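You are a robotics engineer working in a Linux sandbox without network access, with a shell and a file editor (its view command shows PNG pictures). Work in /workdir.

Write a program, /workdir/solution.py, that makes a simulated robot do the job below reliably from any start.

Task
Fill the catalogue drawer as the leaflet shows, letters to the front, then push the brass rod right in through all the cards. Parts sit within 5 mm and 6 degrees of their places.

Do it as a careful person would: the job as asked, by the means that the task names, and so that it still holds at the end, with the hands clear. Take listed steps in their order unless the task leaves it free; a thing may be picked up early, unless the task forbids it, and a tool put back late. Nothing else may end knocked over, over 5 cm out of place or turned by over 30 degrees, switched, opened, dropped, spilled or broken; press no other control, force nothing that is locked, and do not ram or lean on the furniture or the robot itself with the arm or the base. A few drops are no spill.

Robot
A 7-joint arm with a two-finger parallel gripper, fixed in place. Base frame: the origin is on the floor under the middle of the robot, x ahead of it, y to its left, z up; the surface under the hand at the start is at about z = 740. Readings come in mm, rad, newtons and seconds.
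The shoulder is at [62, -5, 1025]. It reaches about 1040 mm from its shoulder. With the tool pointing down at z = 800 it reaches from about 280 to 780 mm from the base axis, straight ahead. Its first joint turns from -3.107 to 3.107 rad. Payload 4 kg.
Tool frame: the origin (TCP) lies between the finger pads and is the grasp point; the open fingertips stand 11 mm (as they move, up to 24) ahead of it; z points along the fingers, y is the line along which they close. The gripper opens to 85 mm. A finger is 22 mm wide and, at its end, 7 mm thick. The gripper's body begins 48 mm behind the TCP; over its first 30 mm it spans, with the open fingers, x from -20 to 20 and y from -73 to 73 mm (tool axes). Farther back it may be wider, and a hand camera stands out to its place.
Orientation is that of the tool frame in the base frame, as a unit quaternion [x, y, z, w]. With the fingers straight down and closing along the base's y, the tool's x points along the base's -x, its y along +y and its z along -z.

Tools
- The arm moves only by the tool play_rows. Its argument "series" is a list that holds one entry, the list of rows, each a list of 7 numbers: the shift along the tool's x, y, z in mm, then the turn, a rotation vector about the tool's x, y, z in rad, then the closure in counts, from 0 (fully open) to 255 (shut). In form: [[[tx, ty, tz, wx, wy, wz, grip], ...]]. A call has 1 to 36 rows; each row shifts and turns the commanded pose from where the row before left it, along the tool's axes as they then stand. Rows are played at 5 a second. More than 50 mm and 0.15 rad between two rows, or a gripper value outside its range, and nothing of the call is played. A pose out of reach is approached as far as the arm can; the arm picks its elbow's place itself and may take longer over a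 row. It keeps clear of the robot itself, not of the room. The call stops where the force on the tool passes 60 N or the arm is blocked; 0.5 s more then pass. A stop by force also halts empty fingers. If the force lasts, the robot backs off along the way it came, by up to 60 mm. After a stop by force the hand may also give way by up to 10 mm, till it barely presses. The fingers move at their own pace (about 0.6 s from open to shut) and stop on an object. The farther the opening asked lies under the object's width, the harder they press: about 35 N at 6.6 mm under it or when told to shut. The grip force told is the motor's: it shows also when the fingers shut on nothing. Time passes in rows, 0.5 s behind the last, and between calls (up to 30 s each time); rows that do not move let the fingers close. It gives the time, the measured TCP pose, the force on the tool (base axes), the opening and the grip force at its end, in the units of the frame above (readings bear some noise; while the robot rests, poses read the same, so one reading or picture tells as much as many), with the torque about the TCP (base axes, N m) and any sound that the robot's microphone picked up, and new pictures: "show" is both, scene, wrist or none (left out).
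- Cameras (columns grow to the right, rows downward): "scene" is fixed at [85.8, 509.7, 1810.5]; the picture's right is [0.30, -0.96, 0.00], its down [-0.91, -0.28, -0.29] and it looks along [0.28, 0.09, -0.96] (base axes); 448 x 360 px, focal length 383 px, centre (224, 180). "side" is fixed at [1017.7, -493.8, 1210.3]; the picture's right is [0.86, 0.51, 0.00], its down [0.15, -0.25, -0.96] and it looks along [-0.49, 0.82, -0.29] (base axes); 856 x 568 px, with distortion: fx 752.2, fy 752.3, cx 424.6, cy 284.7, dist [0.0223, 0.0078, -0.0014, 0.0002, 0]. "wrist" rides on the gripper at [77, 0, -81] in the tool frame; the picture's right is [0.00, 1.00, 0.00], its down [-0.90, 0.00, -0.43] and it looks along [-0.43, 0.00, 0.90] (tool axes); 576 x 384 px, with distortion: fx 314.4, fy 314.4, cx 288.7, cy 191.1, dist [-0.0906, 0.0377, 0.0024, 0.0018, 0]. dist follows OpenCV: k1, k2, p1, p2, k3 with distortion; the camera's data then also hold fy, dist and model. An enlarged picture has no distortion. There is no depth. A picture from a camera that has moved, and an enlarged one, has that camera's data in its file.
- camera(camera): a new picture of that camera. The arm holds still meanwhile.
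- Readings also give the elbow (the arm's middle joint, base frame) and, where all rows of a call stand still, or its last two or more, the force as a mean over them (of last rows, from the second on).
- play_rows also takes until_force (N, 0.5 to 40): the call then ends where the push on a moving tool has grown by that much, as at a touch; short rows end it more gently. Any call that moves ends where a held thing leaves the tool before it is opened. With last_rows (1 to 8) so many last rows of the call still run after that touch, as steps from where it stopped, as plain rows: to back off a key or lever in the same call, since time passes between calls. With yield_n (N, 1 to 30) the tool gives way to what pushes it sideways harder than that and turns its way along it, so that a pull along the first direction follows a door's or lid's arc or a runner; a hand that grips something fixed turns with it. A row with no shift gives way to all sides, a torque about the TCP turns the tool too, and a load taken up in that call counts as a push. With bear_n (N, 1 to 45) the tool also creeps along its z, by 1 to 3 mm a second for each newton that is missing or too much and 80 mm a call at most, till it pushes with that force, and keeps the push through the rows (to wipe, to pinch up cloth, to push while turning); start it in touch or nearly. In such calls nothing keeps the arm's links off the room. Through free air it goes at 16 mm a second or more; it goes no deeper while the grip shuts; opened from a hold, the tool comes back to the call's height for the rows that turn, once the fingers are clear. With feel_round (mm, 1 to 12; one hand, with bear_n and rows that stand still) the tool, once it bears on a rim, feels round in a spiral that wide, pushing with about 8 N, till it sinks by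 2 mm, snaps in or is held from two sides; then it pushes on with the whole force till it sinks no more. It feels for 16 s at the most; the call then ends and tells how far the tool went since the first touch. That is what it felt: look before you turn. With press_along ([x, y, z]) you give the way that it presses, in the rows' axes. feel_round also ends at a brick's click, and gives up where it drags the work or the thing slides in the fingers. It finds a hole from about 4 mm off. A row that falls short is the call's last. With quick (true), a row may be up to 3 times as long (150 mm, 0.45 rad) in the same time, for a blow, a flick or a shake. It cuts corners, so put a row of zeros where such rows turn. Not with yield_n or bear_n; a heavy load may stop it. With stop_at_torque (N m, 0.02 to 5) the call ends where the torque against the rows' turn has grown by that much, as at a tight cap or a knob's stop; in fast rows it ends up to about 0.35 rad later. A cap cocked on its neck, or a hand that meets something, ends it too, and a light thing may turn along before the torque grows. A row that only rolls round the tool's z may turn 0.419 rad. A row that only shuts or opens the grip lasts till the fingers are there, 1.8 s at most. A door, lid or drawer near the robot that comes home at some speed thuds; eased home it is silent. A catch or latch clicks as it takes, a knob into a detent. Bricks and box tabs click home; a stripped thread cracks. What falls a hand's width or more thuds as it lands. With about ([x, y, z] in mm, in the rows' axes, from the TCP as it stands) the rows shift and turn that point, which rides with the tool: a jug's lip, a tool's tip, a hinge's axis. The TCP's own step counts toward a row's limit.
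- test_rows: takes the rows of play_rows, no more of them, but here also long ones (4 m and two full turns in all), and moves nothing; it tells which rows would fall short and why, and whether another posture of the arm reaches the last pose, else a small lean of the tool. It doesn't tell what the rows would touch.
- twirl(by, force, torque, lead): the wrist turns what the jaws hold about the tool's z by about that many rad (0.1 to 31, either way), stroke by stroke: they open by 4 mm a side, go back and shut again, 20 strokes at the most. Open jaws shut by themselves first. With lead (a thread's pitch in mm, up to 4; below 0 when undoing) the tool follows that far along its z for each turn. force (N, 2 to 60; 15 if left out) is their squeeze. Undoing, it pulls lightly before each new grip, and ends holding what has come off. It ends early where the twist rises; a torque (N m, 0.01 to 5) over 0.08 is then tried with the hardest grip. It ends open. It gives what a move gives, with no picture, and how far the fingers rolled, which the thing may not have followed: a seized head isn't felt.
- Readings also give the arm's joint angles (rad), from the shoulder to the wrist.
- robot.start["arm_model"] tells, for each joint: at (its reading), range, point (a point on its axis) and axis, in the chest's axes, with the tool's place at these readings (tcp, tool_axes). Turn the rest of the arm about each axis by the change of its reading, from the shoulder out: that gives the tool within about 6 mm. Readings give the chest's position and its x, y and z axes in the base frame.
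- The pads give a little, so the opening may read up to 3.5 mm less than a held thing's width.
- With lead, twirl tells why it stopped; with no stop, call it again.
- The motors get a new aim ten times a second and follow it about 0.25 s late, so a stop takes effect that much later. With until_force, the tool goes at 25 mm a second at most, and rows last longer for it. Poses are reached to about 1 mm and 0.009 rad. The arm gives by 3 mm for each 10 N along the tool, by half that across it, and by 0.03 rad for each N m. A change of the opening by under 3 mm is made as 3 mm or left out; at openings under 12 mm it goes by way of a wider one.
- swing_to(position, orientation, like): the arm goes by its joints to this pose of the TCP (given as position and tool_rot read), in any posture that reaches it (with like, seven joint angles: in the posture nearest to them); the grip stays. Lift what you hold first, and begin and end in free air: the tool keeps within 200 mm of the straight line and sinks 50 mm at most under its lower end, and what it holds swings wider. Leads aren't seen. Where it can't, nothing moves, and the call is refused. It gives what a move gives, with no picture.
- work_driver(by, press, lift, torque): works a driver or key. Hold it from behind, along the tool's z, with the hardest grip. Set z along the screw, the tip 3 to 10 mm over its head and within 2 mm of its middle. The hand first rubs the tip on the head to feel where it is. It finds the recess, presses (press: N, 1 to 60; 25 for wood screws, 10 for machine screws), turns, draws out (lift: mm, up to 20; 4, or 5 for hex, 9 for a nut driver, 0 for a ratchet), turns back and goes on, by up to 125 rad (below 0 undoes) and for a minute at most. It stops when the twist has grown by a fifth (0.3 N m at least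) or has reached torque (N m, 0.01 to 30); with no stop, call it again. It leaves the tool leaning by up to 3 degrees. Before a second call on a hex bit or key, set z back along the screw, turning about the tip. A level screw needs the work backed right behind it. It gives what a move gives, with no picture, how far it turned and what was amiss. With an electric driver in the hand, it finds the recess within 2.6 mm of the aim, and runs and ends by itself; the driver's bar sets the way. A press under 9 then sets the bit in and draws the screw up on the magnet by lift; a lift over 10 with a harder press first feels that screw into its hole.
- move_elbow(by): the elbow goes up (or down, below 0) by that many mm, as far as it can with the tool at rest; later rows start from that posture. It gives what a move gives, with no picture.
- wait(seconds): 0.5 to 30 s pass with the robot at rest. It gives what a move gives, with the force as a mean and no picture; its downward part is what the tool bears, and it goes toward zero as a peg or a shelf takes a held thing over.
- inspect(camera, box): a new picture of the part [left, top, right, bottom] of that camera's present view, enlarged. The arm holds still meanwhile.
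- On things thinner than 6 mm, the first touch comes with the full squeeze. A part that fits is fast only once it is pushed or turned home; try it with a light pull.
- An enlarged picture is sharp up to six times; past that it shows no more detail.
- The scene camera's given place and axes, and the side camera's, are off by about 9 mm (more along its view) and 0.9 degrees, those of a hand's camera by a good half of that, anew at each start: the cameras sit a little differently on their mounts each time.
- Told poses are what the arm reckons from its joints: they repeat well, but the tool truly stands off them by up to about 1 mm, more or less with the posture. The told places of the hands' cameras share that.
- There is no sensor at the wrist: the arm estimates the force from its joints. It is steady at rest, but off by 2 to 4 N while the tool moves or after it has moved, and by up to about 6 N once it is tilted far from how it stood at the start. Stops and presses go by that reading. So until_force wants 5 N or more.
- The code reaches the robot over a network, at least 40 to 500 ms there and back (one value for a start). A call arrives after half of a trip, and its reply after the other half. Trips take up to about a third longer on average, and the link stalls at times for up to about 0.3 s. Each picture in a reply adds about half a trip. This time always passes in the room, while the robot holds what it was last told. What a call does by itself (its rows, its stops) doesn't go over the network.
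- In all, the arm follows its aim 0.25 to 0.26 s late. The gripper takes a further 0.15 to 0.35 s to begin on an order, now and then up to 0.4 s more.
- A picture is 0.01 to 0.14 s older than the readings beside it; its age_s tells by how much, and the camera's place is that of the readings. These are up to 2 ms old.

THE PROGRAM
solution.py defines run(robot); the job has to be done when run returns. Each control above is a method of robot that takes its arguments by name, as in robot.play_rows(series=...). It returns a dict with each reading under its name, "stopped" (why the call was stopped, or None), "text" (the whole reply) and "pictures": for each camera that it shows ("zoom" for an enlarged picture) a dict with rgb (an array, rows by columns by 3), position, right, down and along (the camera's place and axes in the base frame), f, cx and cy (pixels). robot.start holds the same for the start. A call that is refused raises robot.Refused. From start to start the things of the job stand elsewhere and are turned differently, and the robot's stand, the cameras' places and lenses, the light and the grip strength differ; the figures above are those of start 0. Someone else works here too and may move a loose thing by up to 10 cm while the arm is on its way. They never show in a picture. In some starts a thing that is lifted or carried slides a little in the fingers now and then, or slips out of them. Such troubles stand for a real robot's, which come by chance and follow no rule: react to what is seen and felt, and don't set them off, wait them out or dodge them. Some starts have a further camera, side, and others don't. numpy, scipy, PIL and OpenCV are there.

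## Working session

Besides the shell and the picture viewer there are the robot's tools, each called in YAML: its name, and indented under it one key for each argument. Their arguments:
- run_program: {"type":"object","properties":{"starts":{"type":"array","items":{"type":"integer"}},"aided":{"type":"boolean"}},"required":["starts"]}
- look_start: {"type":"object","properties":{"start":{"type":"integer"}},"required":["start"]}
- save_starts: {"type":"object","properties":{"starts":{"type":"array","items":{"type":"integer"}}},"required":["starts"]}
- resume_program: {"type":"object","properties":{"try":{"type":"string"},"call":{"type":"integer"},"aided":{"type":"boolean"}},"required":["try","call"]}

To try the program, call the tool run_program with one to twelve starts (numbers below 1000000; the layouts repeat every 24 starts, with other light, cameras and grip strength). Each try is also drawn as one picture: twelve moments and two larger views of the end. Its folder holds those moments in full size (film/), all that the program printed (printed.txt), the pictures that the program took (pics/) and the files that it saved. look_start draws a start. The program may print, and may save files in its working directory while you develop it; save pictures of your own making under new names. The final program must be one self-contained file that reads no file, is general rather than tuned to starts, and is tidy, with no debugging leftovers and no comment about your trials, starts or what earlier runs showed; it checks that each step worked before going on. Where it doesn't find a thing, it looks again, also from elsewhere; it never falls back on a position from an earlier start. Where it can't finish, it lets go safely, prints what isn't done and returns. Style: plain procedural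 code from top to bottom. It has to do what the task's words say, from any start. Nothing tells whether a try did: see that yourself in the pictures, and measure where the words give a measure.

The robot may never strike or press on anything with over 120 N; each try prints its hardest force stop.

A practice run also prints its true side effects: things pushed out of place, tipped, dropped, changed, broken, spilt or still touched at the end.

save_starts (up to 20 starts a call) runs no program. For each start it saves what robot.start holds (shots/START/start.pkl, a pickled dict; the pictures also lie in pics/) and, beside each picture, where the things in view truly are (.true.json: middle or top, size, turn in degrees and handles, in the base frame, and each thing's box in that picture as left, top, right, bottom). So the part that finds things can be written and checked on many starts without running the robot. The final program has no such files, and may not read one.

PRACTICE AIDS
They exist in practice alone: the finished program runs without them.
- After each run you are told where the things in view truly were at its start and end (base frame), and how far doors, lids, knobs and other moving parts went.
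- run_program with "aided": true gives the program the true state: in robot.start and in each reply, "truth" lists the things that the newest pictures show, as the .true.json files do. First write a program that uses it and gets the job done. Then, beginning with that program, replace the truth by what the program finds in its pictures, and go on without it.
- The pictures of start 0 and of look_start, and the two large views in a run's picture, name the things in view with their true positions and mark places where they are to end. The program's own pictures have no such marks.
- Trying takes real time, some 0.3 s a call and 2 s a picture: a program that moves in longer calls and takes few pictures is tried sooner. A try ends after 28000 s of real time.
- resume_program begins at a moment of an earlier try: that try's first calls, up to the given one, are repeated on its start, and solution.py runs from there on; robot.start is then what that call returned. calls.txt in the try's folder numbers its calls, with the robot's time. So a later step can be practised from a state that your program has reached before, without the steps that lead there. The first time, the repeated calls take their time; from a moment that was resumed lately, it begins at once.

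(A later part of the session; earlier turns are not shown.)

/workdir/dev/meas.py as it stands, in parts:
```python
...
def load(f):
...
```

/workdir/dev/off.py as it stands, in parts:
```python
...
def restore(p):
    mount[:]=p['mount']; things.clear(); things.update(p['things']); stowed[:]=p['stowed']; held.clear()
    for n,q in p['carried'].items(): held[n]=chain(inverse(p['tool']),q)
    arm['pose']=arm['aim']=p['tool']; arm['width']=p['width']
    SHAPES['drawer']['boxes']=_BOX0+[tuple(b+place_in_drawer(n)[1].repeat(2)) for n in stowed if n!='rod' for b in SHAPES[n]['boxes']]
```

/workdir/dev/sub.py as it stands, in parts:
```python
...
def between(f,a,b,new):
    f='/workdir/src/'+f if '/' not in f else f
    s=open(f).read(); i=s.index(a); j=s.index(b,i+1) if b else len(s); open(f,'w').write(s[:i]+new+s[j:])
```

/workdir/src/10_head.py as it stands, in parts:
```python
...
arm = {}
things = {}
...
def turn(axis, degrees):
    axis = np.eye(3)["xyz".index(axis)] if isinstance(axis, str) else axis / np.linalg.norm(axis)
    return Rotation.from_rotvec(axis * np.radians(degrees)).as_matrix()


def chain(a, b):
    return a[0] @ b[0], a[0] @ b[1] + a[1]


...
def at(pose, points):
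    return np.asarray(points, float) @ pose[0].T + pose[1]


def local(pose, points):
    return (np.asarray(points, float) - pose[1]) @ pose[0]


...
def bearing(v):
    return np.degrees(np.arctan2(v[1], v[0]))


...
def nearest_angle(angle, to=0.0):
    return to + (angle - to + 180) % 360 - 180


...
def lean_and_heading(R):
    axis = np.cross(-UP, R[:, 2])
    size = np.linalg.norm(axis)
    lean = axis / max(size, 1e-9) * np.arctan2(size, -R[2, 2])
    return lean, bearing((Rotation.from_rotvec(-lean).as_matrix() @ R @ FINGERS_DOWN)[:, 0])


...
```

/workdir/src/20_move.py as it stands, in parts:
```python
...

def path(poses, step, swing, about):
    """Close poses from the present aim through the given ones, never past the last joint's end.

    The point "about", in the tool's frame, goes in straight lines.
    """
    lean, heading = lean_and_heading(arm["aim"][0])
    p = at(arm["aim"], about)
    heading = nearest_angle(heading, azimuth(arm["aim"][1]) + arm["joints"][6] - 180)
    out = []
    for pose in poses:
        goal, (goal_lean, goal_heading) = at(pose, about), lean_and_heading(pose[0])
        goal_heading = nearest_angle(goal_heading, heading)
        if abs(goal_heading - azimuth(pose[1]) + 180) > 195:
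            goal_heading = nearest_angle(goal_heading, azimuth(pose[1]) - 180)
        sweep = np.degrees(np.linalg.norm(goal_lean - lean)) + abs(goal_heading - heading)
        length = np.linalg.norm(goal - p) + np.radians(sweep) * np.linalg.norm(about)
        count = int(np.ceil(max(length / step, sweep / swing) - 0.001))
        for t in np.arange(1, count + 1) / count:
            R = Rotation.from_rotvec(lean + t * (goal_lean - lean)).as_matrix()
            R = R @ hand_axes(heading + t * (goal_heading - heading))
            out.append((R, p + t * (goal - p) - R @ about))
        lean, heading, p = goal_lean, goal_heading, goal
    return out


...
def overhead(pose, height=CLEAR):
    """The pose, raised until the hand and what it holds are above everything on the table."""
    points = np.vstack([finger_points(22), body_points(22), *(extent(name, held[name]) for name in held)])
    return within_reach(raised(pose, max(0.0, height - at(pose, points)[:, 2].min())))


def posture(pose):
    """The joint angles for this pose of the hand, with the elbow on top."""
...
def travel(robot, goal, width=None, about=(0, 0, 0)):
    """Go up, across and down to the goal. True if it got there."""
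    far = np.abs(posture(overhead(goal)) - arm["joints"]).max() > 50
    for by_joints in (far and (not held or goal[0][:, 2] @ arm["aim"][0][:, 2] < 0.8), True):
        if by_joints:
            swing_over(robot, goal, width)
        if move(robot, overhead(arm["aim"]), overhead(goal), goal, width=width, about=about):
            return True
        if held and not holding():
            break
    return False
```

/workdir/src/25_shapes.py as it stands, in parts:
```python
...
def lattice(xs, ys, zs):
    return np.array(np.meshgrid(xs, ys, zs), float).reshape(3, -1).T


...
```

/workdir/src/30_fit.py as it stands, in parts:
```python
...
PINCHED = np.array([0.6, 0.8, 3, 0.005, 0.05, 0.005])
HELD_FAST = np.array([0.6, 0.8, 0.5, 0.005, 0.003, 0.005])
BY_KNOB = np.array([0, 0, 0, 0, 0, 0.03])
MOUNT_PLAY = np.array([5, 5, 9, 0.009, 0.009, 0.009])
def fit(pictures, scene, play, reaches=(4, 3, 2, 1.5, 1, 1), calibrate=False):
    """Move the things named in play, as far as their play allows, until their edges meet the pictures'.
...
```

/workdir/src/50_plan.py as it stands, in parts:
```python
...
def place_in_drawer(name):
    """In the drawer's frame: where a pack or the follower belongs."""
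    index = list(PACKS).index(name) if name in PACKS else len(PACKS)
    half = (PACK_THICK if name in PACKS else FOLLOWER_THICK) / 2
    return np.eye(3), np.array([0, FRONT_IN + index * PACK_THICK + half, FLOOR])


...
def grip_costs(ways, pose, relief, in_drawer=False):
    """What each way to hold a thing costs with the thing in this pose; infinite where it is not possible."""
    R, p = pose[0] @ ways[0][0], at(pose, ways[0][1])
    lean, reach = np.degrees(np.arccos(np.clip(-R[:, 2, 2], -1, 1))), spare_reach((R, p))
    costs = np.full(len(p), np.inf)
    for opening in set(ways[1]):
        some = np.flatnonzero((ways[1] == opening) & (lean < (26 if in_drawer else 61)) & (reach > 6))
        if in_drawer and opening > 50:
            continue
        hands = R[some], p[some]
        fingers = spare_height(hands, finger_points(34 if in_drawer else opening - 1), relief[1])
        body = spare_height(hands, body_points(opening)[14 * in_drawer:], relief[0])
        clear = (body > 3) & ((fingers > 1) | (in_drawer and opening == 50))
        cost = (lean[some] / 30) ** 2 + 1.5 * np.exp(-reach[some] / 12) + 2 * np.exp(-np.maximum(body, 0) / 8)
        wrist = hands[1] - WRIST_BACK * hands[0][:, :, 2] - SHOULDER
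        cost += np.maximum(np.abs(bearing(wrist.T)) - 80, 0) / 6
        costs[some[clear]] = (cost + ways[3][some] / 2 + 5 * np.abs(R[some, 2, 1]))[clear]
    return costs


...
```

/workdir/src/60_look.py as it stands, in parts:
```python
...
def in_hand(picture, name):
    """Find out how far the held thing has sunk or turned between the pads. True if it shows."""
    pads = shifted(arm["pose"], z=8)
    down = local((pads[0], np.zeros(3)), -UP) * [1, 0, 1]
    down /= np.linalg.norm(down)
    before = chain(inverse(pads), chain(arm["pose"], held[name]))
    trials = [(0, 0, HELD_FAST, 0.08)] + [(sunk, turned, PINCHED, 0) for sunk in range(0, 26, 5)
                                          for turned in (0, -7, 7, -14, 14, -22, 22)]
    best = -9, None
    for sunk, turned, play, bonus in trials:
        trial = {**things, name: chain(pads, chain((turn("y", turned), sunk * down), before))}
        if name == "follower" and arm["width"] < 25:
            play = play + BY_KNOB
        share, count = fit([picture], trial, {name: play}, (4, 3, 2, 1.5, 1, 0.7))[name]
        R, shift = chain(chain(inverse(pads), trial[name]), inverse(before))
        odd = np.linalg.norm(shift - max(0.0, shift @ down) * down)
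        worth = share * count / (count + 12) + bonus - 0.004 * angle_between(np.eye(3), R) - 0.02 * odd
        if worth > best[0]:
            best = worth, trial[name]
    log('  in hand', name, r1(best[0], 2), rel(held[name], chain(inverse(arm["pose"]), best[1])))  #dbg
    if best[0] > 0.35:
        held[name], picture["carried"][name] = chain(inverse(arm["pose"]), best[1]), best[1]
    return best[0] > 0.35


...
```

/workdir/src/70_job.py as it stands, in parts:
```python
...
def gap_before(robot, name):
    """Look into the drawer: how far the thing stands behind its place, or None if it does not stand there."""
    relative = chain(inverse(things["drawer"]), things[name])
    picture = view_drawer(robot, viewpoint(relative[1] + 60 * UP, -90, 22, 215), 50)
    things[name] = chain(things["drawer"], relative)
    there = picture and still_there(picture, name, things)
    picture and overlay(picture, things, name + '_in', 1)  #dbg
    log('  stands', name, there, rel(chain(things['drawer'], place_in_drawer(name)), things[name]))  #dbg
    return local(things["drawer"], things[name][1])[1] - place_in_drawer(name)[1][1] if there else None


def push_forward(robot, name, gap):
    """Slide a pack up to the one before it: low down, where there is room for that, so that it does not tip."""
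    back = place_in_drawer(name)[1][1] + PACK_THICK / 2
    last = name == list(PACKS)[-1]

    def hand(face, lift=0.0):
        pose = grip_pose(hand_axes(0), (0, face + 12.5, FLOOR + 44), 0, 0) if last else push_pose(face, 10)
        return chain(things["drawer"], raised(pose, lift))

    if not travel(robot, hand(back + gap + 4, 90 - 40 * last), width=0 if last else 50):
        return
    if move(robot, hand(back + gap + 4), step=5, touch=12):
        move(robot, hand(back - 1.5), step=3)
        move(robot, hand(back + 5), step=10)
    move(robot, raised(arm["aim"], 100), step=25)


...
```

View /workdir/pics/a.png

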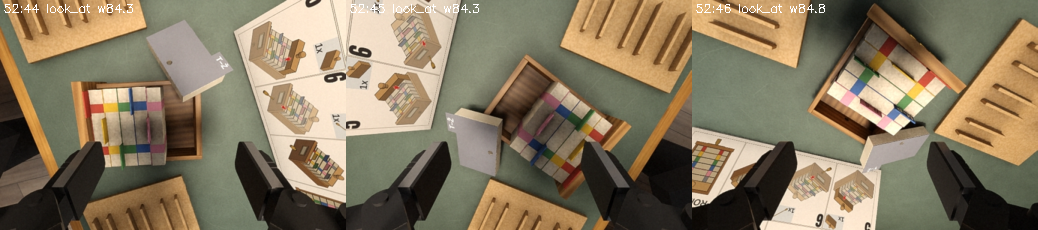

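```bash
cd /workdir && python - <<'E'
from dev.sub import *
between('20_move.py','def path(','        sweep = np.degrees','''def path(poses, step, swing, about):
    """Close poses from the present aim through the given ones.

    The point "about", in the tool's frame, goes in straight lines.
    """
    lean, heading = lean_and_heading(arm["aim"][0])
    p = at(arm["aim"], about)
    out = []
    for pose in poses:
        goal, (goal_lean, goal_heading) = at(pose, about), lean_and_heading(pose[0])
        goal_heading = nearest_angle(goal_heading, heading)
''')
between('20_move.py','    far = np.abs(posture','        if by_joints:','''    change = np.abs(posture(overhead(goal)) - arm["joints"])
    gentle = held and change[6] < 150 and goal[0][:, 2] @ arm["aim"][0][:, 2] > 0.8
    for by_joints in (change.max() > 50 and not gentle, True):
''')
sub('50_plan.py','''        cost += np.maximum(np.abs(bearing(wrist.T)) - 80, 0) / 6
''','''        wound = -(wrist[:, :2] * hands[0][:, :2, 0]).sum(1) / np.hypot(wrist[:, 0], wrist[:, 1])
        cost += np.maximum(np.abs(bearing(wrist.T)) - 80, 0) / 6 + 15 * np.maximum(wound - 0.75, 0)
''')
between('60_look.py','    trials = [(0, 0, HELD_FAST','        share, count = fit([picture], trial','''    by_knob = name == "follower" and arm["width"] < 25
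    slips = lattice(range(0, 26, 5), [0, -7, 7, -14, 14, -22, 22], [0])
    if by_knob:
        slips = lattice([0, 5, 10], [0, -7, 7, -14, 14], [0, -5, 5, -11, 11, -18, 18])
    best = -9, None
    for (sunk, turned, twisted), play, bonus in [((0, 0, 0), HELD_FAST, 0.08)] + [(slip, PINCHED, 0) for slip in slips]:
        slipped = chain((turn("y", turned), sunk * down), (before[0] @ turn("z", twisted), before[1]))
        trial, play = {**things, name: chain(pads, slipped)}, play + by_knob * BY_KNOB
''')
sub('30_fit.py','BY_KNOB = np.array([0, 0, 0, 0, 0, 0.03])','BY_KNOB = np.array([0, 0, 0, 0.025, 0, 0.03])')
sub('70_job.py','if there else None','if there and gap > -4 else None') if False else None
between('70_job.py','    return local(things["drawer"], things[name][1])[1] - place_in','def push_forward','''    side, gap, _ = local(things["drawer"], things[name][1]) - place_in_drawer(name)[1]
    return gap if there and gap > -4 and abs(side) < 4 else None


''')
E
cat > dev/t24.py <<'E'
exec(open('dev/off.py').read())
import re
out=[]; L=[]
log=lambda *a:L.append(a)
for d in sorted(glob.glob('runs/02[3-9]*')):
    if not os.path.exists(d+'/log.txt'): continue
    for l in open(d+'/log.txt'):
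        m=re.match(r'\[(\d+)\]\s+in hand follower (\S+) (.*)',l)
        if not m: continue
        p=pickle.load(open(d+f'/snap{int(m[1]):03d}.pkl','rb'))
        if p['width']>25 or p['width']<2: continue
        p['image']=p['image'].astype(np.float32); restore(p); in_hand(p,'follower'); a=L[-1]
        out.append((a[2],float(m[2]),d[5:8]+'/'+d[-2:],int(m[1]),a[3]))
a=np.array([o[:2] for o in out]); print(len(out),np.percentile(a,[5,25,50],axis=0).round(2).T)
for o in out:
    if o[0]<.5 or o[1]<.45 or max(map(abs,o[4][0]))>4: print(o)
E
time python dev/t24.py
```

```text
109 [[0.48 0.59 0.69]
 [0.3  0.48 0.6 ]]
(0.45, 0.48, '024/40', 56, ([-2.1, -6.2, -4.2], [-3.5, 1.5, -0.8]))
(0.67, 0.64, '024/40', 57, ([4.5, 0.4, -3.2], [0.7, -2.5, 0.0]))
(0.6, 0.41, '024/48', 56, ([4.2, 1.4, -1.6], [0.4, -1.9, -0.4]))
(0.61, 0.34, '025/56', 56, ([5.1, 1.7, 1.0], [1.1, -3.1, 0.2]))
(0.74, 0.37, '025/56', 57, ([5.8, 1.2, 0.6], [0.7, -3.1, 0.2]))
(0.45, 0.39, '025/56', 58, ([-3.8, 0.3, 0.1], [0.2, 1.6, -0.1]))
(0.49, 0.56, '025/56', 61, ([-1.6, 0.7, -0.1], [0.1, 0.7, -0.5]))
(0.35, 0.15, '025/59', 57, ([-3.4, -14.3, 0.3], [-8.0, 2.7, 11.0]))
(0.6, 0.6, '025/60', 79, ([0.6, 4.1, 1.6], [2.0, -0.2, -1.6]))
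(0.62, 0.33, '025/61', 50, ([4.3, 4.7, -5.4], [2.6, -2.1, -0.2]))
(0.49, 0.5, '025/61', 51, ([1.7, -0.0, -2.0], [0.2, -0.6, 0.1]))
(0.73, 0.48, '025/62', 70, ([4.1, -1.6, 1.1], [-0.8, -2.5, 0.4]))
(0.53, 0.41, '025/62', 72, ([3.8, -1.7, 2.7], [-1.2, -2.1, 1.0]))
(0.74, 0.29, '025/62', 79, ([5.4, -0.4, 0.8], [-0.1, -3.2, -0.2]))
(0.83, 0.27, '025/62', 80, ([5.5, -0.5, 0.3], [-0.1, -3.1, -0.3]))
(0.71, 0.32, '025/62', 85, ([6.9, -0.7, 1.7], [-0.4, -4.1, -0.3]))
(0.74, 0.26, '025/62', 86, ([5.0, -0.8, 0.4], [-0.1, -2.8, -0.3]))
(0.81, 0.32, '025/62', 91, ([5.1, 0.0, 0.7], [-0.0, -3.3, 0.4]))
(0.68, 0.34, '025/62', 100, ([6.2, -0.4, 1.7], [-0.2, -3.9, -0.2]))
(0.72, 0.35, '025/62', 101, ([4.1, -1.1, 1.1], [-0.7, -2.6, -0.1]))
(0.6, 0.41, '025/62', 102, ([4.0, -0.5, 2.8], [-0.5, -2.6, -0.3]))
(0.47, 0.5, '025/62', 104, ([1.3, 0.0, 0.3], [0.0, -0.8, 0.3]))
(0.46, 0.54, '025/62', 105, ([-3.3, 0.8, 0.2], [0.1, 1.6, -0.2]))
(0.81, 0.35, '025/62', 109, ([5.4, 0.1, 0.6], [-0.0, -3.1, -0.5]))
(0.8, 0.32, '025/62', 110, ([4.9, -0.1, 0.4], [-0.0, -2.8, -0.6]))
(0.77, 0.32, '025/62', 115, ([6.0, -0.3, 0.7], [-0.0, -3.6, -0.2]))
(0.82, 0.29, '025/62', 116, ([4.7, -0.2, -0.0], [-0.0, -2.7, -0.2]))
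(0.59, 0.36, '025/62', 121, ([4.5, -1.0, 2.0], [-0.5, -2.7, -0.3]))
(0.5, 0.44, '025/62', 123, ([2.4, -0.2, 0.4], [0.0, -1.4, 0.2]))
(0.34, 0.33, '025/62', 126, ([-4.2, 3.4, -0.5], [1.8, 2.2, -0.4]))
(0.72, 0.28, '025/62', 130, ([6.3, 0.8, 2.0], [0.5, -3.7, 0.4]))
(0.66, 0.58, '025/62', 143, ([2.2, 10.6, 2.1], [6.5, -1.4, 0.5]))
(0.66, 0.62, '025/62', 146, ([-3.2, -6.6, 1.0], [-4.1, 1.5, 1.4]))
real	2m37.193s
user	2m31.061s
sys	0m0.300s
```

```bash
cd /workdir; sed -n '/^\[6[6-9]\]/,/^\[92\]/p' runs/025_start62/log.txt | grep -v "there" | sed -E 's/stopped in row ([0-9]+): (.{22}).*got/row \1 \2/' | cut -c1-135 | head -34
```

```text
[66]   in hand follower 0.76 ([0.8, 1.7, -0.1], [-0.0, -0.1, -0.1])
[66]   set down follower [471.4, 611.6, 809.2] 658.0
[66]   grip follower cost 0.4 0.3 0.3 open 45.0 lean 10.0 rest None
[68]   took follower 22.1 ([-0.2, -0.0, 0.7], [-0.1, -0.0, 0.0])
[69]   in hand follower 0.77 ([0.7, -1.2, -0.2], [-0.1, -0.1, -0.1])
[69]    move short row 7 the force on the tool  ([-4.2, 1.0, -46.5], [-0.1, -2.4, 156.1]) [1.4, 2.4, -0.4] [1.08, 1.2, 1.42, 0.6, -1.3,
[70]   in hand follower 0.48 ([2.5, -1.7, 1.2], [-1.0, -0.3, 0.5])
[70]   lowered follower False ([1.5, 69.7, 84.1], [-0.7, 4.3, 0.6]) [1.4, 2.4, -0.4]
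[70]    move short None ([-1.5, -2.6, 19.6], [-0.4, 0.2, 0.1]) [0.5, 2.9, -0.4] [1.04, 1.19, 1.52, 0.51, -1.42, 2.05, -3.06]
[71]   in hand follower 0.5 ([-1.0, -0.4, -2.1], [-0.1, 0.0, 0.4])
[71]    move short row 8 the force on the tool  ([4.2, -4.6, -50.6], [-4.3, -0.3, -0.9]) [2.1, 2.7, 2.1] [0.9, 0.99, 0.34, 0.67, -0.38,
[72]   in hand follower 0.41 ([0.8, -0.3, -0.3], [-0.0, -0.2, -0.1])
[72]   lowered follower False ([-2.4, 71.2, 80.4], [0.4, 4.2, 0.1]) [2.1, 2.7, 2.1]
[73]   in hand follower 0.46 ([0.3, -2.0, 2.3], [-1.3, 0.1, 1.5])
[73]    move short row 7 the force on the tool  ([3.9, -7.8, -53.3], [-4.6, 0.1, -0.6]) [1.9, 2.2, 0.7] [0.92, 0.94, 0.36, 0.78, -0.4, 
[74]   in hand follower 0.55 ([0.5, -0.0, 0.4], [-0.0, -0.1, 0.5])
[74]   lowered follower False ([0.3, 70.1, 83.8], [0.1, 4.6, 0.6]) [1.9, 2.2, 0.7]
[75]   in hand follower 0.53 ([-1.4, 0.5, 0.1], [-0.0, 0.1, -0.2])
[75]   set down follower [507.5, 549.8, 844.7] 730.8
[75]   grip follower cost 0.2 0.0 0.0 open 45.0 lean 5.0 rest None
[77]   took follower 22.1 ([0.1, -0.3, 0.7], [0.1, -0.1, 0.1])
[78]   in hand follower 0.73 ([-0.1, -1.3, -0.0], [-0.1, 0.0, 0.3])
[78]    move short row 7 the force on the tool  ([1.5, -7.2, -52.9], [-5.0, 0.0, -0.4]) [1.1, 1.2, 0.5] [0.91, 0.89, 0.28, 0.87, -0.32,
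[79]   in hand follower 0.29 ([1.2, 0.4, -3.1], [0.4, -0.2, -1.0])
[80]   in hand follower 0.27 ([1.5, 1.2, -4.1], [1.0, -0.3, -1.2])
[81]   in hand follower 0.49 ([1.4, 0.9, 0.1], [0.1, -0.2, -0.1])
[81]   set down follower [516.5, 503.8, 844.5] 774.5
[81]   grip follower cost 0.0 0.0 0.0 open 45.0 lean 5.0 rest None
[83]   took follower 22.1 ([0.1, 0.0, -0.3], [0.1, 0.1, 0.1])
[84]   in hand follower 0.66 ([0.2, -1.7, -0.9], [-0.1, -0.0, -0.1])
[84]    move short row 8 the force on the tool  ([1.0, -4.1, -51.8], [-4.8, -0.6, -0.6]) [1.4, 2.2, 1.1] [0.91, 0.88, 0.26, 0.89, -0.29
[85]   in hand follower 0.32 ([1.1, 3.1, -5.4], [2.0, -0.2, -1.2])
[86]   in hand follower 0.26 ([-0.8, 36.6, -17.5], [21.8, 0.3, 0.9])
[87]   in hand follower 0.52 ([1.0, 0.8, -0.2], [0.0, -0.1, -0.2])
```

```bash
cd /workdir && wc -l src/*.py
```

```text
  134 src/10_head.py
  133 src/20_move.py
   86 src/25_shapes.py
  175 src/30_fit.py
  240 src/35_search.py
  125 src/40_table.py
  220 src/50_plan.py
  204 src/60_look.py
  350 src/70_job.py
 1667 total
```

```bash
cd /workdir && cat src/10_head.py src/20_move.py src/25_shapes.py
```

```text
"""Fill the card catalogue drawer as its leaflet shows and push the brass rod home.

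Lengths are in mm and angles in degrees. A pose is a pair (R, p) in the base frame.
A thing's own frame has its origin in the middle of its underside, x along its
width, y towards its back and z up.
"""
import cv2
import numpy as np
from scipy.spatial.transform import Rotation
from scipy.stats import theilslopes

TABLE = 740.0
BOARD = TABLE + 12.0
CLEAR, SWING_CLEAR = TABLE + 140.0, TABLE + 175.0
SHOULDER = np.array([62.0, 0.0, 1025.0])
UPPER_ARM, FOREARM, WRIST_BACK = 420.8, 314.4, 309.5
ACROSS, BACK, UP = np.eye(3)
FINGERS_DOWN = np.diag([-1.0, 1.0, -1.0])
CAMERA_AT = np.array([77.0, 0.0, -81.0])
CAMERA_ALONG = np.array([-0.4305, 0.0, 0.9025])
CAMERA_FOOT = np.array([60.0, 0.0, -68.0])
CAMERA_LEAN = 25.5
SHUT = -10.0
CELL = 2.5
CHART_CELL, CHART_HALF = 4.0, 280

# Sets of views that cover the table: the bearing and distance of the spot looked at, the heading and the slant.
SURVEYS = ([(12, 480, -15, 25), (-32, 480, -15, 25), (-33, 570, 180, -20), (-4, 570, 180, -20), (25, 570, 180, -20)],
           [(side, 600, 120, 8) for side in (25, -4, -33)], [(side, 720, 180, -25) for side in (-33, -4, 25)])

# A tint is (log red over green, log brightness, log blue over green).
PAPER, WOOD = (0.12, 0.0, -0.2), (0.34, 0.0, -0.52)

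# The packs in the leaflet's order, from front to back: the place of the tab across the pack, and the tint.
PACKS = {"red": (-42.5, (1.0, -1.06, -0.36)), "yellow": (0.0, (0.27, -0.1, -1.22)),
         "green": (42.5, (-0.32, -0.42, -0.62)), "blue": (-42.5, (-0.24, -0.64, 0.3)),
         "pink": (0.0, (0.45, -0.26, 0.03)), "grey": (42.5, (0.11, -0.47, -0.08))}
PACK_THICK, PACK_HIGH = 22.0, 75.0
FOLLOWER_THICK, FOLLOWER_HIGH = 30.0, 70.0
HALF_WIDE = 62.5

# The rod: half its length, where along it the knob and the knob's neck end, and its slope when it lies flat.
ROD_HALF, ROD_KNOB, ROD_NECK, ROD_SAG = 108.5, -86.5, -78.5, 1.7
ROD_HOME = ROD_HALF - ROD_NECK

# The drawer: outer and inner faces along y, and the heights of floor, rim and front.
FRONT_OUT, FRONT_IN, BACK_IN, BACK_OUT = -94.5, -80.5, 84.5, 94.5
FLOOR, RIM, FRONT_HIGH, HOLE_HIGH = 8.0, 50.0, 98.0, 19.0

arm = {}
things = {}
held = {}
stowed = []
table = {"tried": []}
mount = np.zeros(6)


class Trouble(Exception):
    """A step did not work and cannot be made good."""


# ---------------------------------------------------------------- geometry

def turn(axis, degrees):
    axis = np.eye(3)["xyz".index(axis)] if isinstance(axis, str) else axis / np.linalg.norm(axis)
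    return Rotation.from_rotvec(axis * np.radians(degrees)).as_matrix()


def chain(a, b):
    return a[0] @ b[0], a[0] @ b[1] + a[1]


def inverse(a):
    return a[0].T, -a[0].T @ a[1]


def at(pose, points):
    return np.asarray(points, float) @ pose[0].T + pose[1]


def local(pose, points):
    return (np.asarray(points, float) - pose[1]) @ pose[0]


def raised(pose, by):
    return pose[0], pose[1] + by * UP


def shifted(pose, x=0.0, y=0.0, z=0.0):
    """The pose, moved along its own axes."""
    return pose[0], at(pose, [x, y, z])


def bearing(v):
    return np.degrees(np.arctan2(v[1], v[0]))


def azimuth(p):
    return bearing(p - SHOULDER)


def radius(p):
    return np.hypot(*(p[:2] - SHOULDER[:2]))


def nearest_angle(angle, to=0.0):
    return to + (angle - to + 180) % 360 - 180


def angle_between(Ra, Rb):
    return np.degrees(Rotation.from_matrix(Ra.T @ Rb).magnitude())


def hand_axes(heading, pitch=0.0):
    """Fingers down and the camera looking along the heading; pitch tips the fingers that way."""
    return turn("z", heading) @ turn("y", -pitch) @ FINGERS_DOWN


def lean_and_heading(R):
    axis = np.cross(-UP, R[:, 2])
    size = np.linalg.norm(axis)
    lean = axis / max(size, 1e-9) * np.arctan2(size, -R[2, 2])
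    return lean, bearing((Rotation.from_rotvec(-lean).as_matrix() @ R @ FINGERS_DOWN)[:, 0])


def stretch(pose):
    """The distance of the wrist from the shoulder."""
    return np.linalg.norm(at(pose, [0, 0, -WRIST_BACK]) - SHOULDER)


def tip_ahead(width):
    """How far the fingertips stand ahead of the TCP at this opening."""
    return np.interp(width, [0, 22, 45, 65, 85], [24.4, 24.2, 22, 18, 11])


# ---------------------------------------------------------------- moving

def note(reply):
    """Keep the readings, and follow the commanded pose, which the arm meets only to about 1 mm."""
    pose = Rotation.from_quat(reply["tool_rot"]).as_matrix(), np.array(reply["position"], float)
    aim = arm.get("aim", pose)
    lost = reply["stopped"] or np.linalg.norm(aim[1] - pose[1]) > 4 or angle_between(aim[0], pose[0]) > 1.5
    share = 1.0 if lost else 0.25
    towards = Rotation.from_matrix(pose[0] @ aim[0].T).as_rotvec()
    arm["aim"] = Rotation.from_rotvec(share * towards).as_matrix() @ aim[0], aim[1] + share * (pose[1] - aim[1])
    arm.update(pose=pose, width=reply["width"], force=np.array(reply["wrist_force"]),
               joints=np.degrees(reply["joint angles"]), stopped=reply["stopped"])
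    return reply


def path(poses, step, swing, about):
    """Close poses from the present aim through the given ones.

    The point "about", in the tool's frame, goes in straight lines.
    """
    lean, heading = lean_and_heading(arm["aim"][0])
    p = at(arm["aim"], about)
    out = []
    for pose in poses:
        goal, (goal_lean, goal_heading) = at(pose, about), lean_and_heading(pose[0])
        goal_heading = nearest_angle(goal_heading, heading)
        sweep = np.degrees(np.linalg.norm(goal_lean - lean)) + abs(goal_heading - heading)
        length = np.linalg.norm(goal - p) + np.radians(sweep) * np.linalg.norm(about)
        count = int(np.ceil(max(length / step, sweep / swing) - 0.001))
        for t in np.arange(1, count + 1) / count:
            R = Rotation.from_rotvec(lean + t * (goal_lean - lean)).as_matrix()
            R = R @ hand_axes(heading + t * (goal_heading - heading))
            out.append((R, p + t * (goal - p) - R @ about))
        lean, heading, p = goal_lean, goal_heading, goal
    return out


def move(robot, *poses, width=None, step=40.0, swing=8.0, touch=None, about=(0, 0, 0)):
    """Move through the poses, at most step mm and swing degrees a row. True if it got there."""
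    if width is not None:
        arm["grip"] = float(np.clip(255 * (1 - width / 85.3), 0, 255))
    points = path(poses, step, swing, about) or [arm["aim"]]
    extra = {"until_force": touch} if touch else {}
    for first in range(0, len(points), 36):
        rows, last = [], arm["aim"]
        for point in points[first:first + 36]:
            R, shift = chain(inverse(last), point)
            rows.append([float(v) for v in (*shift, *Rotation.from_matrix(R).as_rotvec(), arm["grip"])])
            last = point
        reply = robot.play_rows(series=[rows], **extra)
        arm["aim"] = last
        note(reply)
        if arm["stopped"] or np.linalg.norm(arm["pose"][1] - last[1]) > 6:
            log('   move short', arm['stopped'], rel(last, arm['pose']), r1(arm['force']), r1(reply['joint angles'], 2))  #dbg
            return False
    return True


def jaws(robot, width):
    """Set the opening with the arm at rest; returns the opening read."""
    arm["grip"] = float(np.clip(255 * (1 - width / 85.3), 0, 255))
    note(robot.play_rows(series=[[[0.0] * 6 + [arm["grip"]]] * 2]))
    return arm["width"]


def holding():
    return arm["width"] > 1.2


def within_reach(pose):
    """The pose, drawn in towards the robot or pushed out as far as the arm's length asks."""
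    R, p = pose
    outward = turn("z", azimuth(p))[:, 0]
    for _ in range(80):
        if stretch((R, p)) < 275:
            p = p + 3 * outward + 2 * UP
        elif spare_reach((R, p)) < 2:
            p = p - 4 * outward
    return R, p


def overhead(pose, height=CLEAR):
    """The pose, raised until the hand and what it holds are above everything on the table."""
    points = np.vstack([finger_points(22), body_points(22), *(extent(name, held[name]) for name in held)])
    return within_reach(raised(pose, max(0.0, height - at(pose, points)[:, 2].min())))


def posture(pose):
    """The joint angles for this pose of the hand, with the elbow on top."""
    wrist = at(pose, [0, 0, -WRIST_BACK]) - SHOULDER
    far, side = np.linalg.norm(wrist), bearing(wrist)
    lift, drop = (np.degrees(np.arccos(np.clip((far ** 2 + near ** 2 - other ** 2) / (2 * far * near), -1, 1)))
                  for near, other in ((UPPER_ARM, FOREARM), (FOREARM, UPPER_ARM)))
    slope = np.degrees(np.arccos(wrist[2] / far)) + drop
    x, y, z = (turn("z", side) @ turn("y", slope)).T @ pose[0][:, 2]
    twist = bearing([x, y]) if x > -0.2 * abs(y) else bearing([-x, -y])
    bend = bearing([z, turn("z", twist)[:, 0] @ [x, y, 0]])
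    rest = (turn("z", side) @ turn("y", slope) @ turn("z", twist) @ turn("y", bend)).T @ pose[0]
    return np.array([side, slope - lift - drop, 0, lift + drop, -twist, bend, nearest_angle(180 - bearing(rest[:, 0]))])


def swing_over(robot, pose, width):
    """Rise, and go by the joints to a pose high over the given one, or near it. This keeps the arm from winding up."""
    pose = overhead(pose, SWING_CLEAR)
    if not move(robot, overhead(arm["aim"], SWING_CLEAR), width=width) and arm["stopped"]:
        return
    for share in (0, 0.2, 0.4, 0.7):
        about = turn("z", share * (table["bearing"] - posture(pose)[0]))
        R, p = about @ pose[0], SHOULDER + about @ (pose[1] - SHOULDER)
        try:
            reply = robot.swing_to(position=p.tolist(), orientation=Rotation.from_matrix(R).as_quat().tolist(),
                                   like=np.radians(np.clip(posture((R, p)), -174, 174)).tolist())
        except robot.Refused as refusal:
            log('  swing not possible', share, refusal, r1(posture((R, p))))  #dbg
            continue
        arm["aim"] = R, p
        note(reply)
        return


def travel(robot, goal, width=None, about=(0, 0, 0)):
    """Go up, across and down to the goal. True if it got there."""
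    change = np.abs(posture(overhead(goal)) - arm["joints"])
    gentle = held and change[6] < 150 and goal[0][:, 2] @ arm["aim"][0][:, 2] > 0.8
    for by_joints in (change.max() > 50 and not gentle, True):
        if by_joints:
            swing_over(robot, goal, width)
        if move(robot, overhead(arm["aim"]), overhead(goal), goal, width=width, about=about):
            return True
        if held and not holding():
            break
    return False


# ---------------------------------------------------------------- shapes
# A shape has boxes (its solid parts), edges, rounds (start, end and the radius at each)
# and patches (points on a face, the face's outward normal, its tint and how loosely that holds).

def lattice(xs, ys, zs):
    return np.array(np.meshgrid(xs, ys, zs), float).reshape(3, -1).T


def box_edges(box):
    low, high = np.array(box[0::2], float), np.array(box[1::2], float)
    edges = []
    for axis in range(3):
        for corner in np.ndindex(2, 2, 2):
            if corner[axis] == 0:
                start = np.where(corner, high, low)
                edges.append((start, np.where(np.arange(3) == axis, high, start)))
    return edges


def drawer_shape():
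    front = (-75.5, 75.5, FRONT_OUT, FRONT_IN, 0, FRONT_HIGH)
    boxes = [front, (-71.5, -63.5, FRONT_IN, BACK_OUT, 0, RIM), (63.5, 71.5, FRONT_IN, BACK_OUT, 0, RIM),
             (-71.5, 71.5, BACK_IN, BACK_OUT, 0, RIM), (-71.5, 71.5, FRONT_IN, BACK_OUT, 0, FLOOR)]
    edges = [edge for edge in box_edges(front) if edge[1][2] > 0]
    for x, y, z in ((71.5, BACK_OUT, RIM), (63.5, BACK_IN, RIM), (63.5, BACK_IN, FLOOR)):
        edges += [((-x, FRONT_IN, z), (-x, y, z)), ((x, FRONT_IN, z), (x, y, z)), ((-x, y, z), (x, y, z))]
    edges += [((x, BACK_OUT, 0), (x, BACK_OUT, RIM)) for x in (-71.5, 71.5)]
    edges.append(((-63.5, FRONT_IN, FLOOR), (63.5, FRONT_IN, FLOOR)))
    patches = [(lattice([x], [-50, 0, 50], [RIM]), UP, WOOD, 1) for x in (-67.5, 67.5)]
    patches.append((lattice([-50, 0, 50], [-87.5], [FRONT_HIGH]), UP, WOOD, 1))
    return {"boxes": boxes, "edges": edges, "rounds": [], "patches": patches}


def pack_shape(tab, tint):
    body = (-HALF_WIDE, HALF_WIDE, -11, 11, 0, PACK_HIGH)
    edges = box_edges(body)
    for start, end in edges:
        if start[1] == end[1] == -11 and start[2] == PACK_HIGH:
            start[1] = end[1] = -9.8
    for x in (-41, -27, 27, 41):
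        edges += [((x, -9.8, PACK_HIGH), (x, 11, PACK_HIGH)), ((x, 11, 0), (x, 11, PACK_HIGH))]
    guide = np.add(tint, [0, -0.4, 0])
    patches = [(lattice([tab - 14, tab + 14], [y], [81, 86]), way * BACK, guide, 2) for y, way in ((-11, -1), (-9.8, 1))]
    for x, colour in ((-52, PAPER), (-34, tint), (0, PAPER), (34, tint), (52, PAPER)):
        patches += [(lattice([x - 2, x + 2], [-2, 2, 6], [PACK_HIGH]), UP, colour, 1),
                    (lattice([x], [11], [40, 50, 60]), BACK, colour, 1),
                    (lattice([x], [-11], [40, 50, 60]), -BACK, guide, 1)]
    return {"boxes": [body, (tab - 20, tab + 20, -11, -9.8, PACK_HIGH - 1, 91)], "edges": edges, "rounds": [],
            "patches": patches}


def follower_shape():
    body = (-HALF_WIDE, HALF_WIDE, -15, 15, 0, FOLLOWER_HIGH)
    knob = [((0, 0, FOLLOWER_HIGH), (0, 0, 86), 7, 7), ((0, 0, 87), (0, 0, 99), 11, 11)]
    patches = [(lattice([x - 10, x + 10], [-6, 6], [FOLLOWER_HIGH]), UP, WOOD, 1) for x in (-40, 40)]
    for way in (-1, 1):
        patches += [(lattice([x - 10, x + 10], [15 * way], [25, 50]), way * BACK, WOOD, 1.2) for x in (-40, 40)]
        patches += [(lattice([-1, 1], [15 * way], [10, 12]), way * BACK, np.add(WOOD, [0.2, -1.1, -0.3]), 2.5),
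                    (lattice([-2, 2], [11 * way], [91, 95]), way * BACK, WOOD, 1.2)]
    return {"boxes": [body, (-5, 5, -5, 5, FOLLOWER_HIGH, 86), (-7.5, 7.5, -7.5, 7.5, 86, 100)],
            "edges": box_edges(body), "rounds": knob, "patches": patches}


def rod_shape():
    """The rod's origin is on its axis, half way along; its tip lies towards y."""
    parts = ((-ROD_HALF, ROD_KNOB, 8, 8), (ROD_KNOB, ROD_NECK, 7.6, 5.7), (ROD_NECK, ROD_HALF - 6, 2.5, 2.5),
             (ROD_HALF - 6, ROD_HALF, 2.5, 0.5))
    return {"boxes": [(-5.5, 5.5, -ROD_HALF, ROD_KNOB, -5.5, 5.5), (-1.7, 1.7, ROD_KNOB, ROD_HALF - 5, -1.7, 1.7)],
            "edges": [((-3, y, z), (3, y, z)) for y, z in ((-ROD_HALF, 7.5), (ROD_NECK, 5.3))],
            "rounds": [((0, a, 0), (0, b, 0), first, last) for a, b, first, last in parts], "patches": []}


def hand_boxes(width):
    """Boxes in the tool's frame that enclose the fingers and their links."""
    inner, tip = width / 2, tip_ahead(width)
    boxes = []
    for low, high, half, z0, z1 in ((inner - 1, inner + 14, 12.5, tip - 38, tip + 1.5),
                                    (min(inner, 8) - 2, inner + 31, 19, -60, tip - 36)):
        boxes += [(-half, half, low, high, z0, z1), (-half, half, -high, -low, z0, z1)]
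    return boxes


SHAPES = {"drawer": drawer_shape(), "follower": follower_shape(), "rod": rod_shape()}
SHAPES.update({name: pack_shape(tab, tint) for name, (tab, tint) in PACKS.items()})
```

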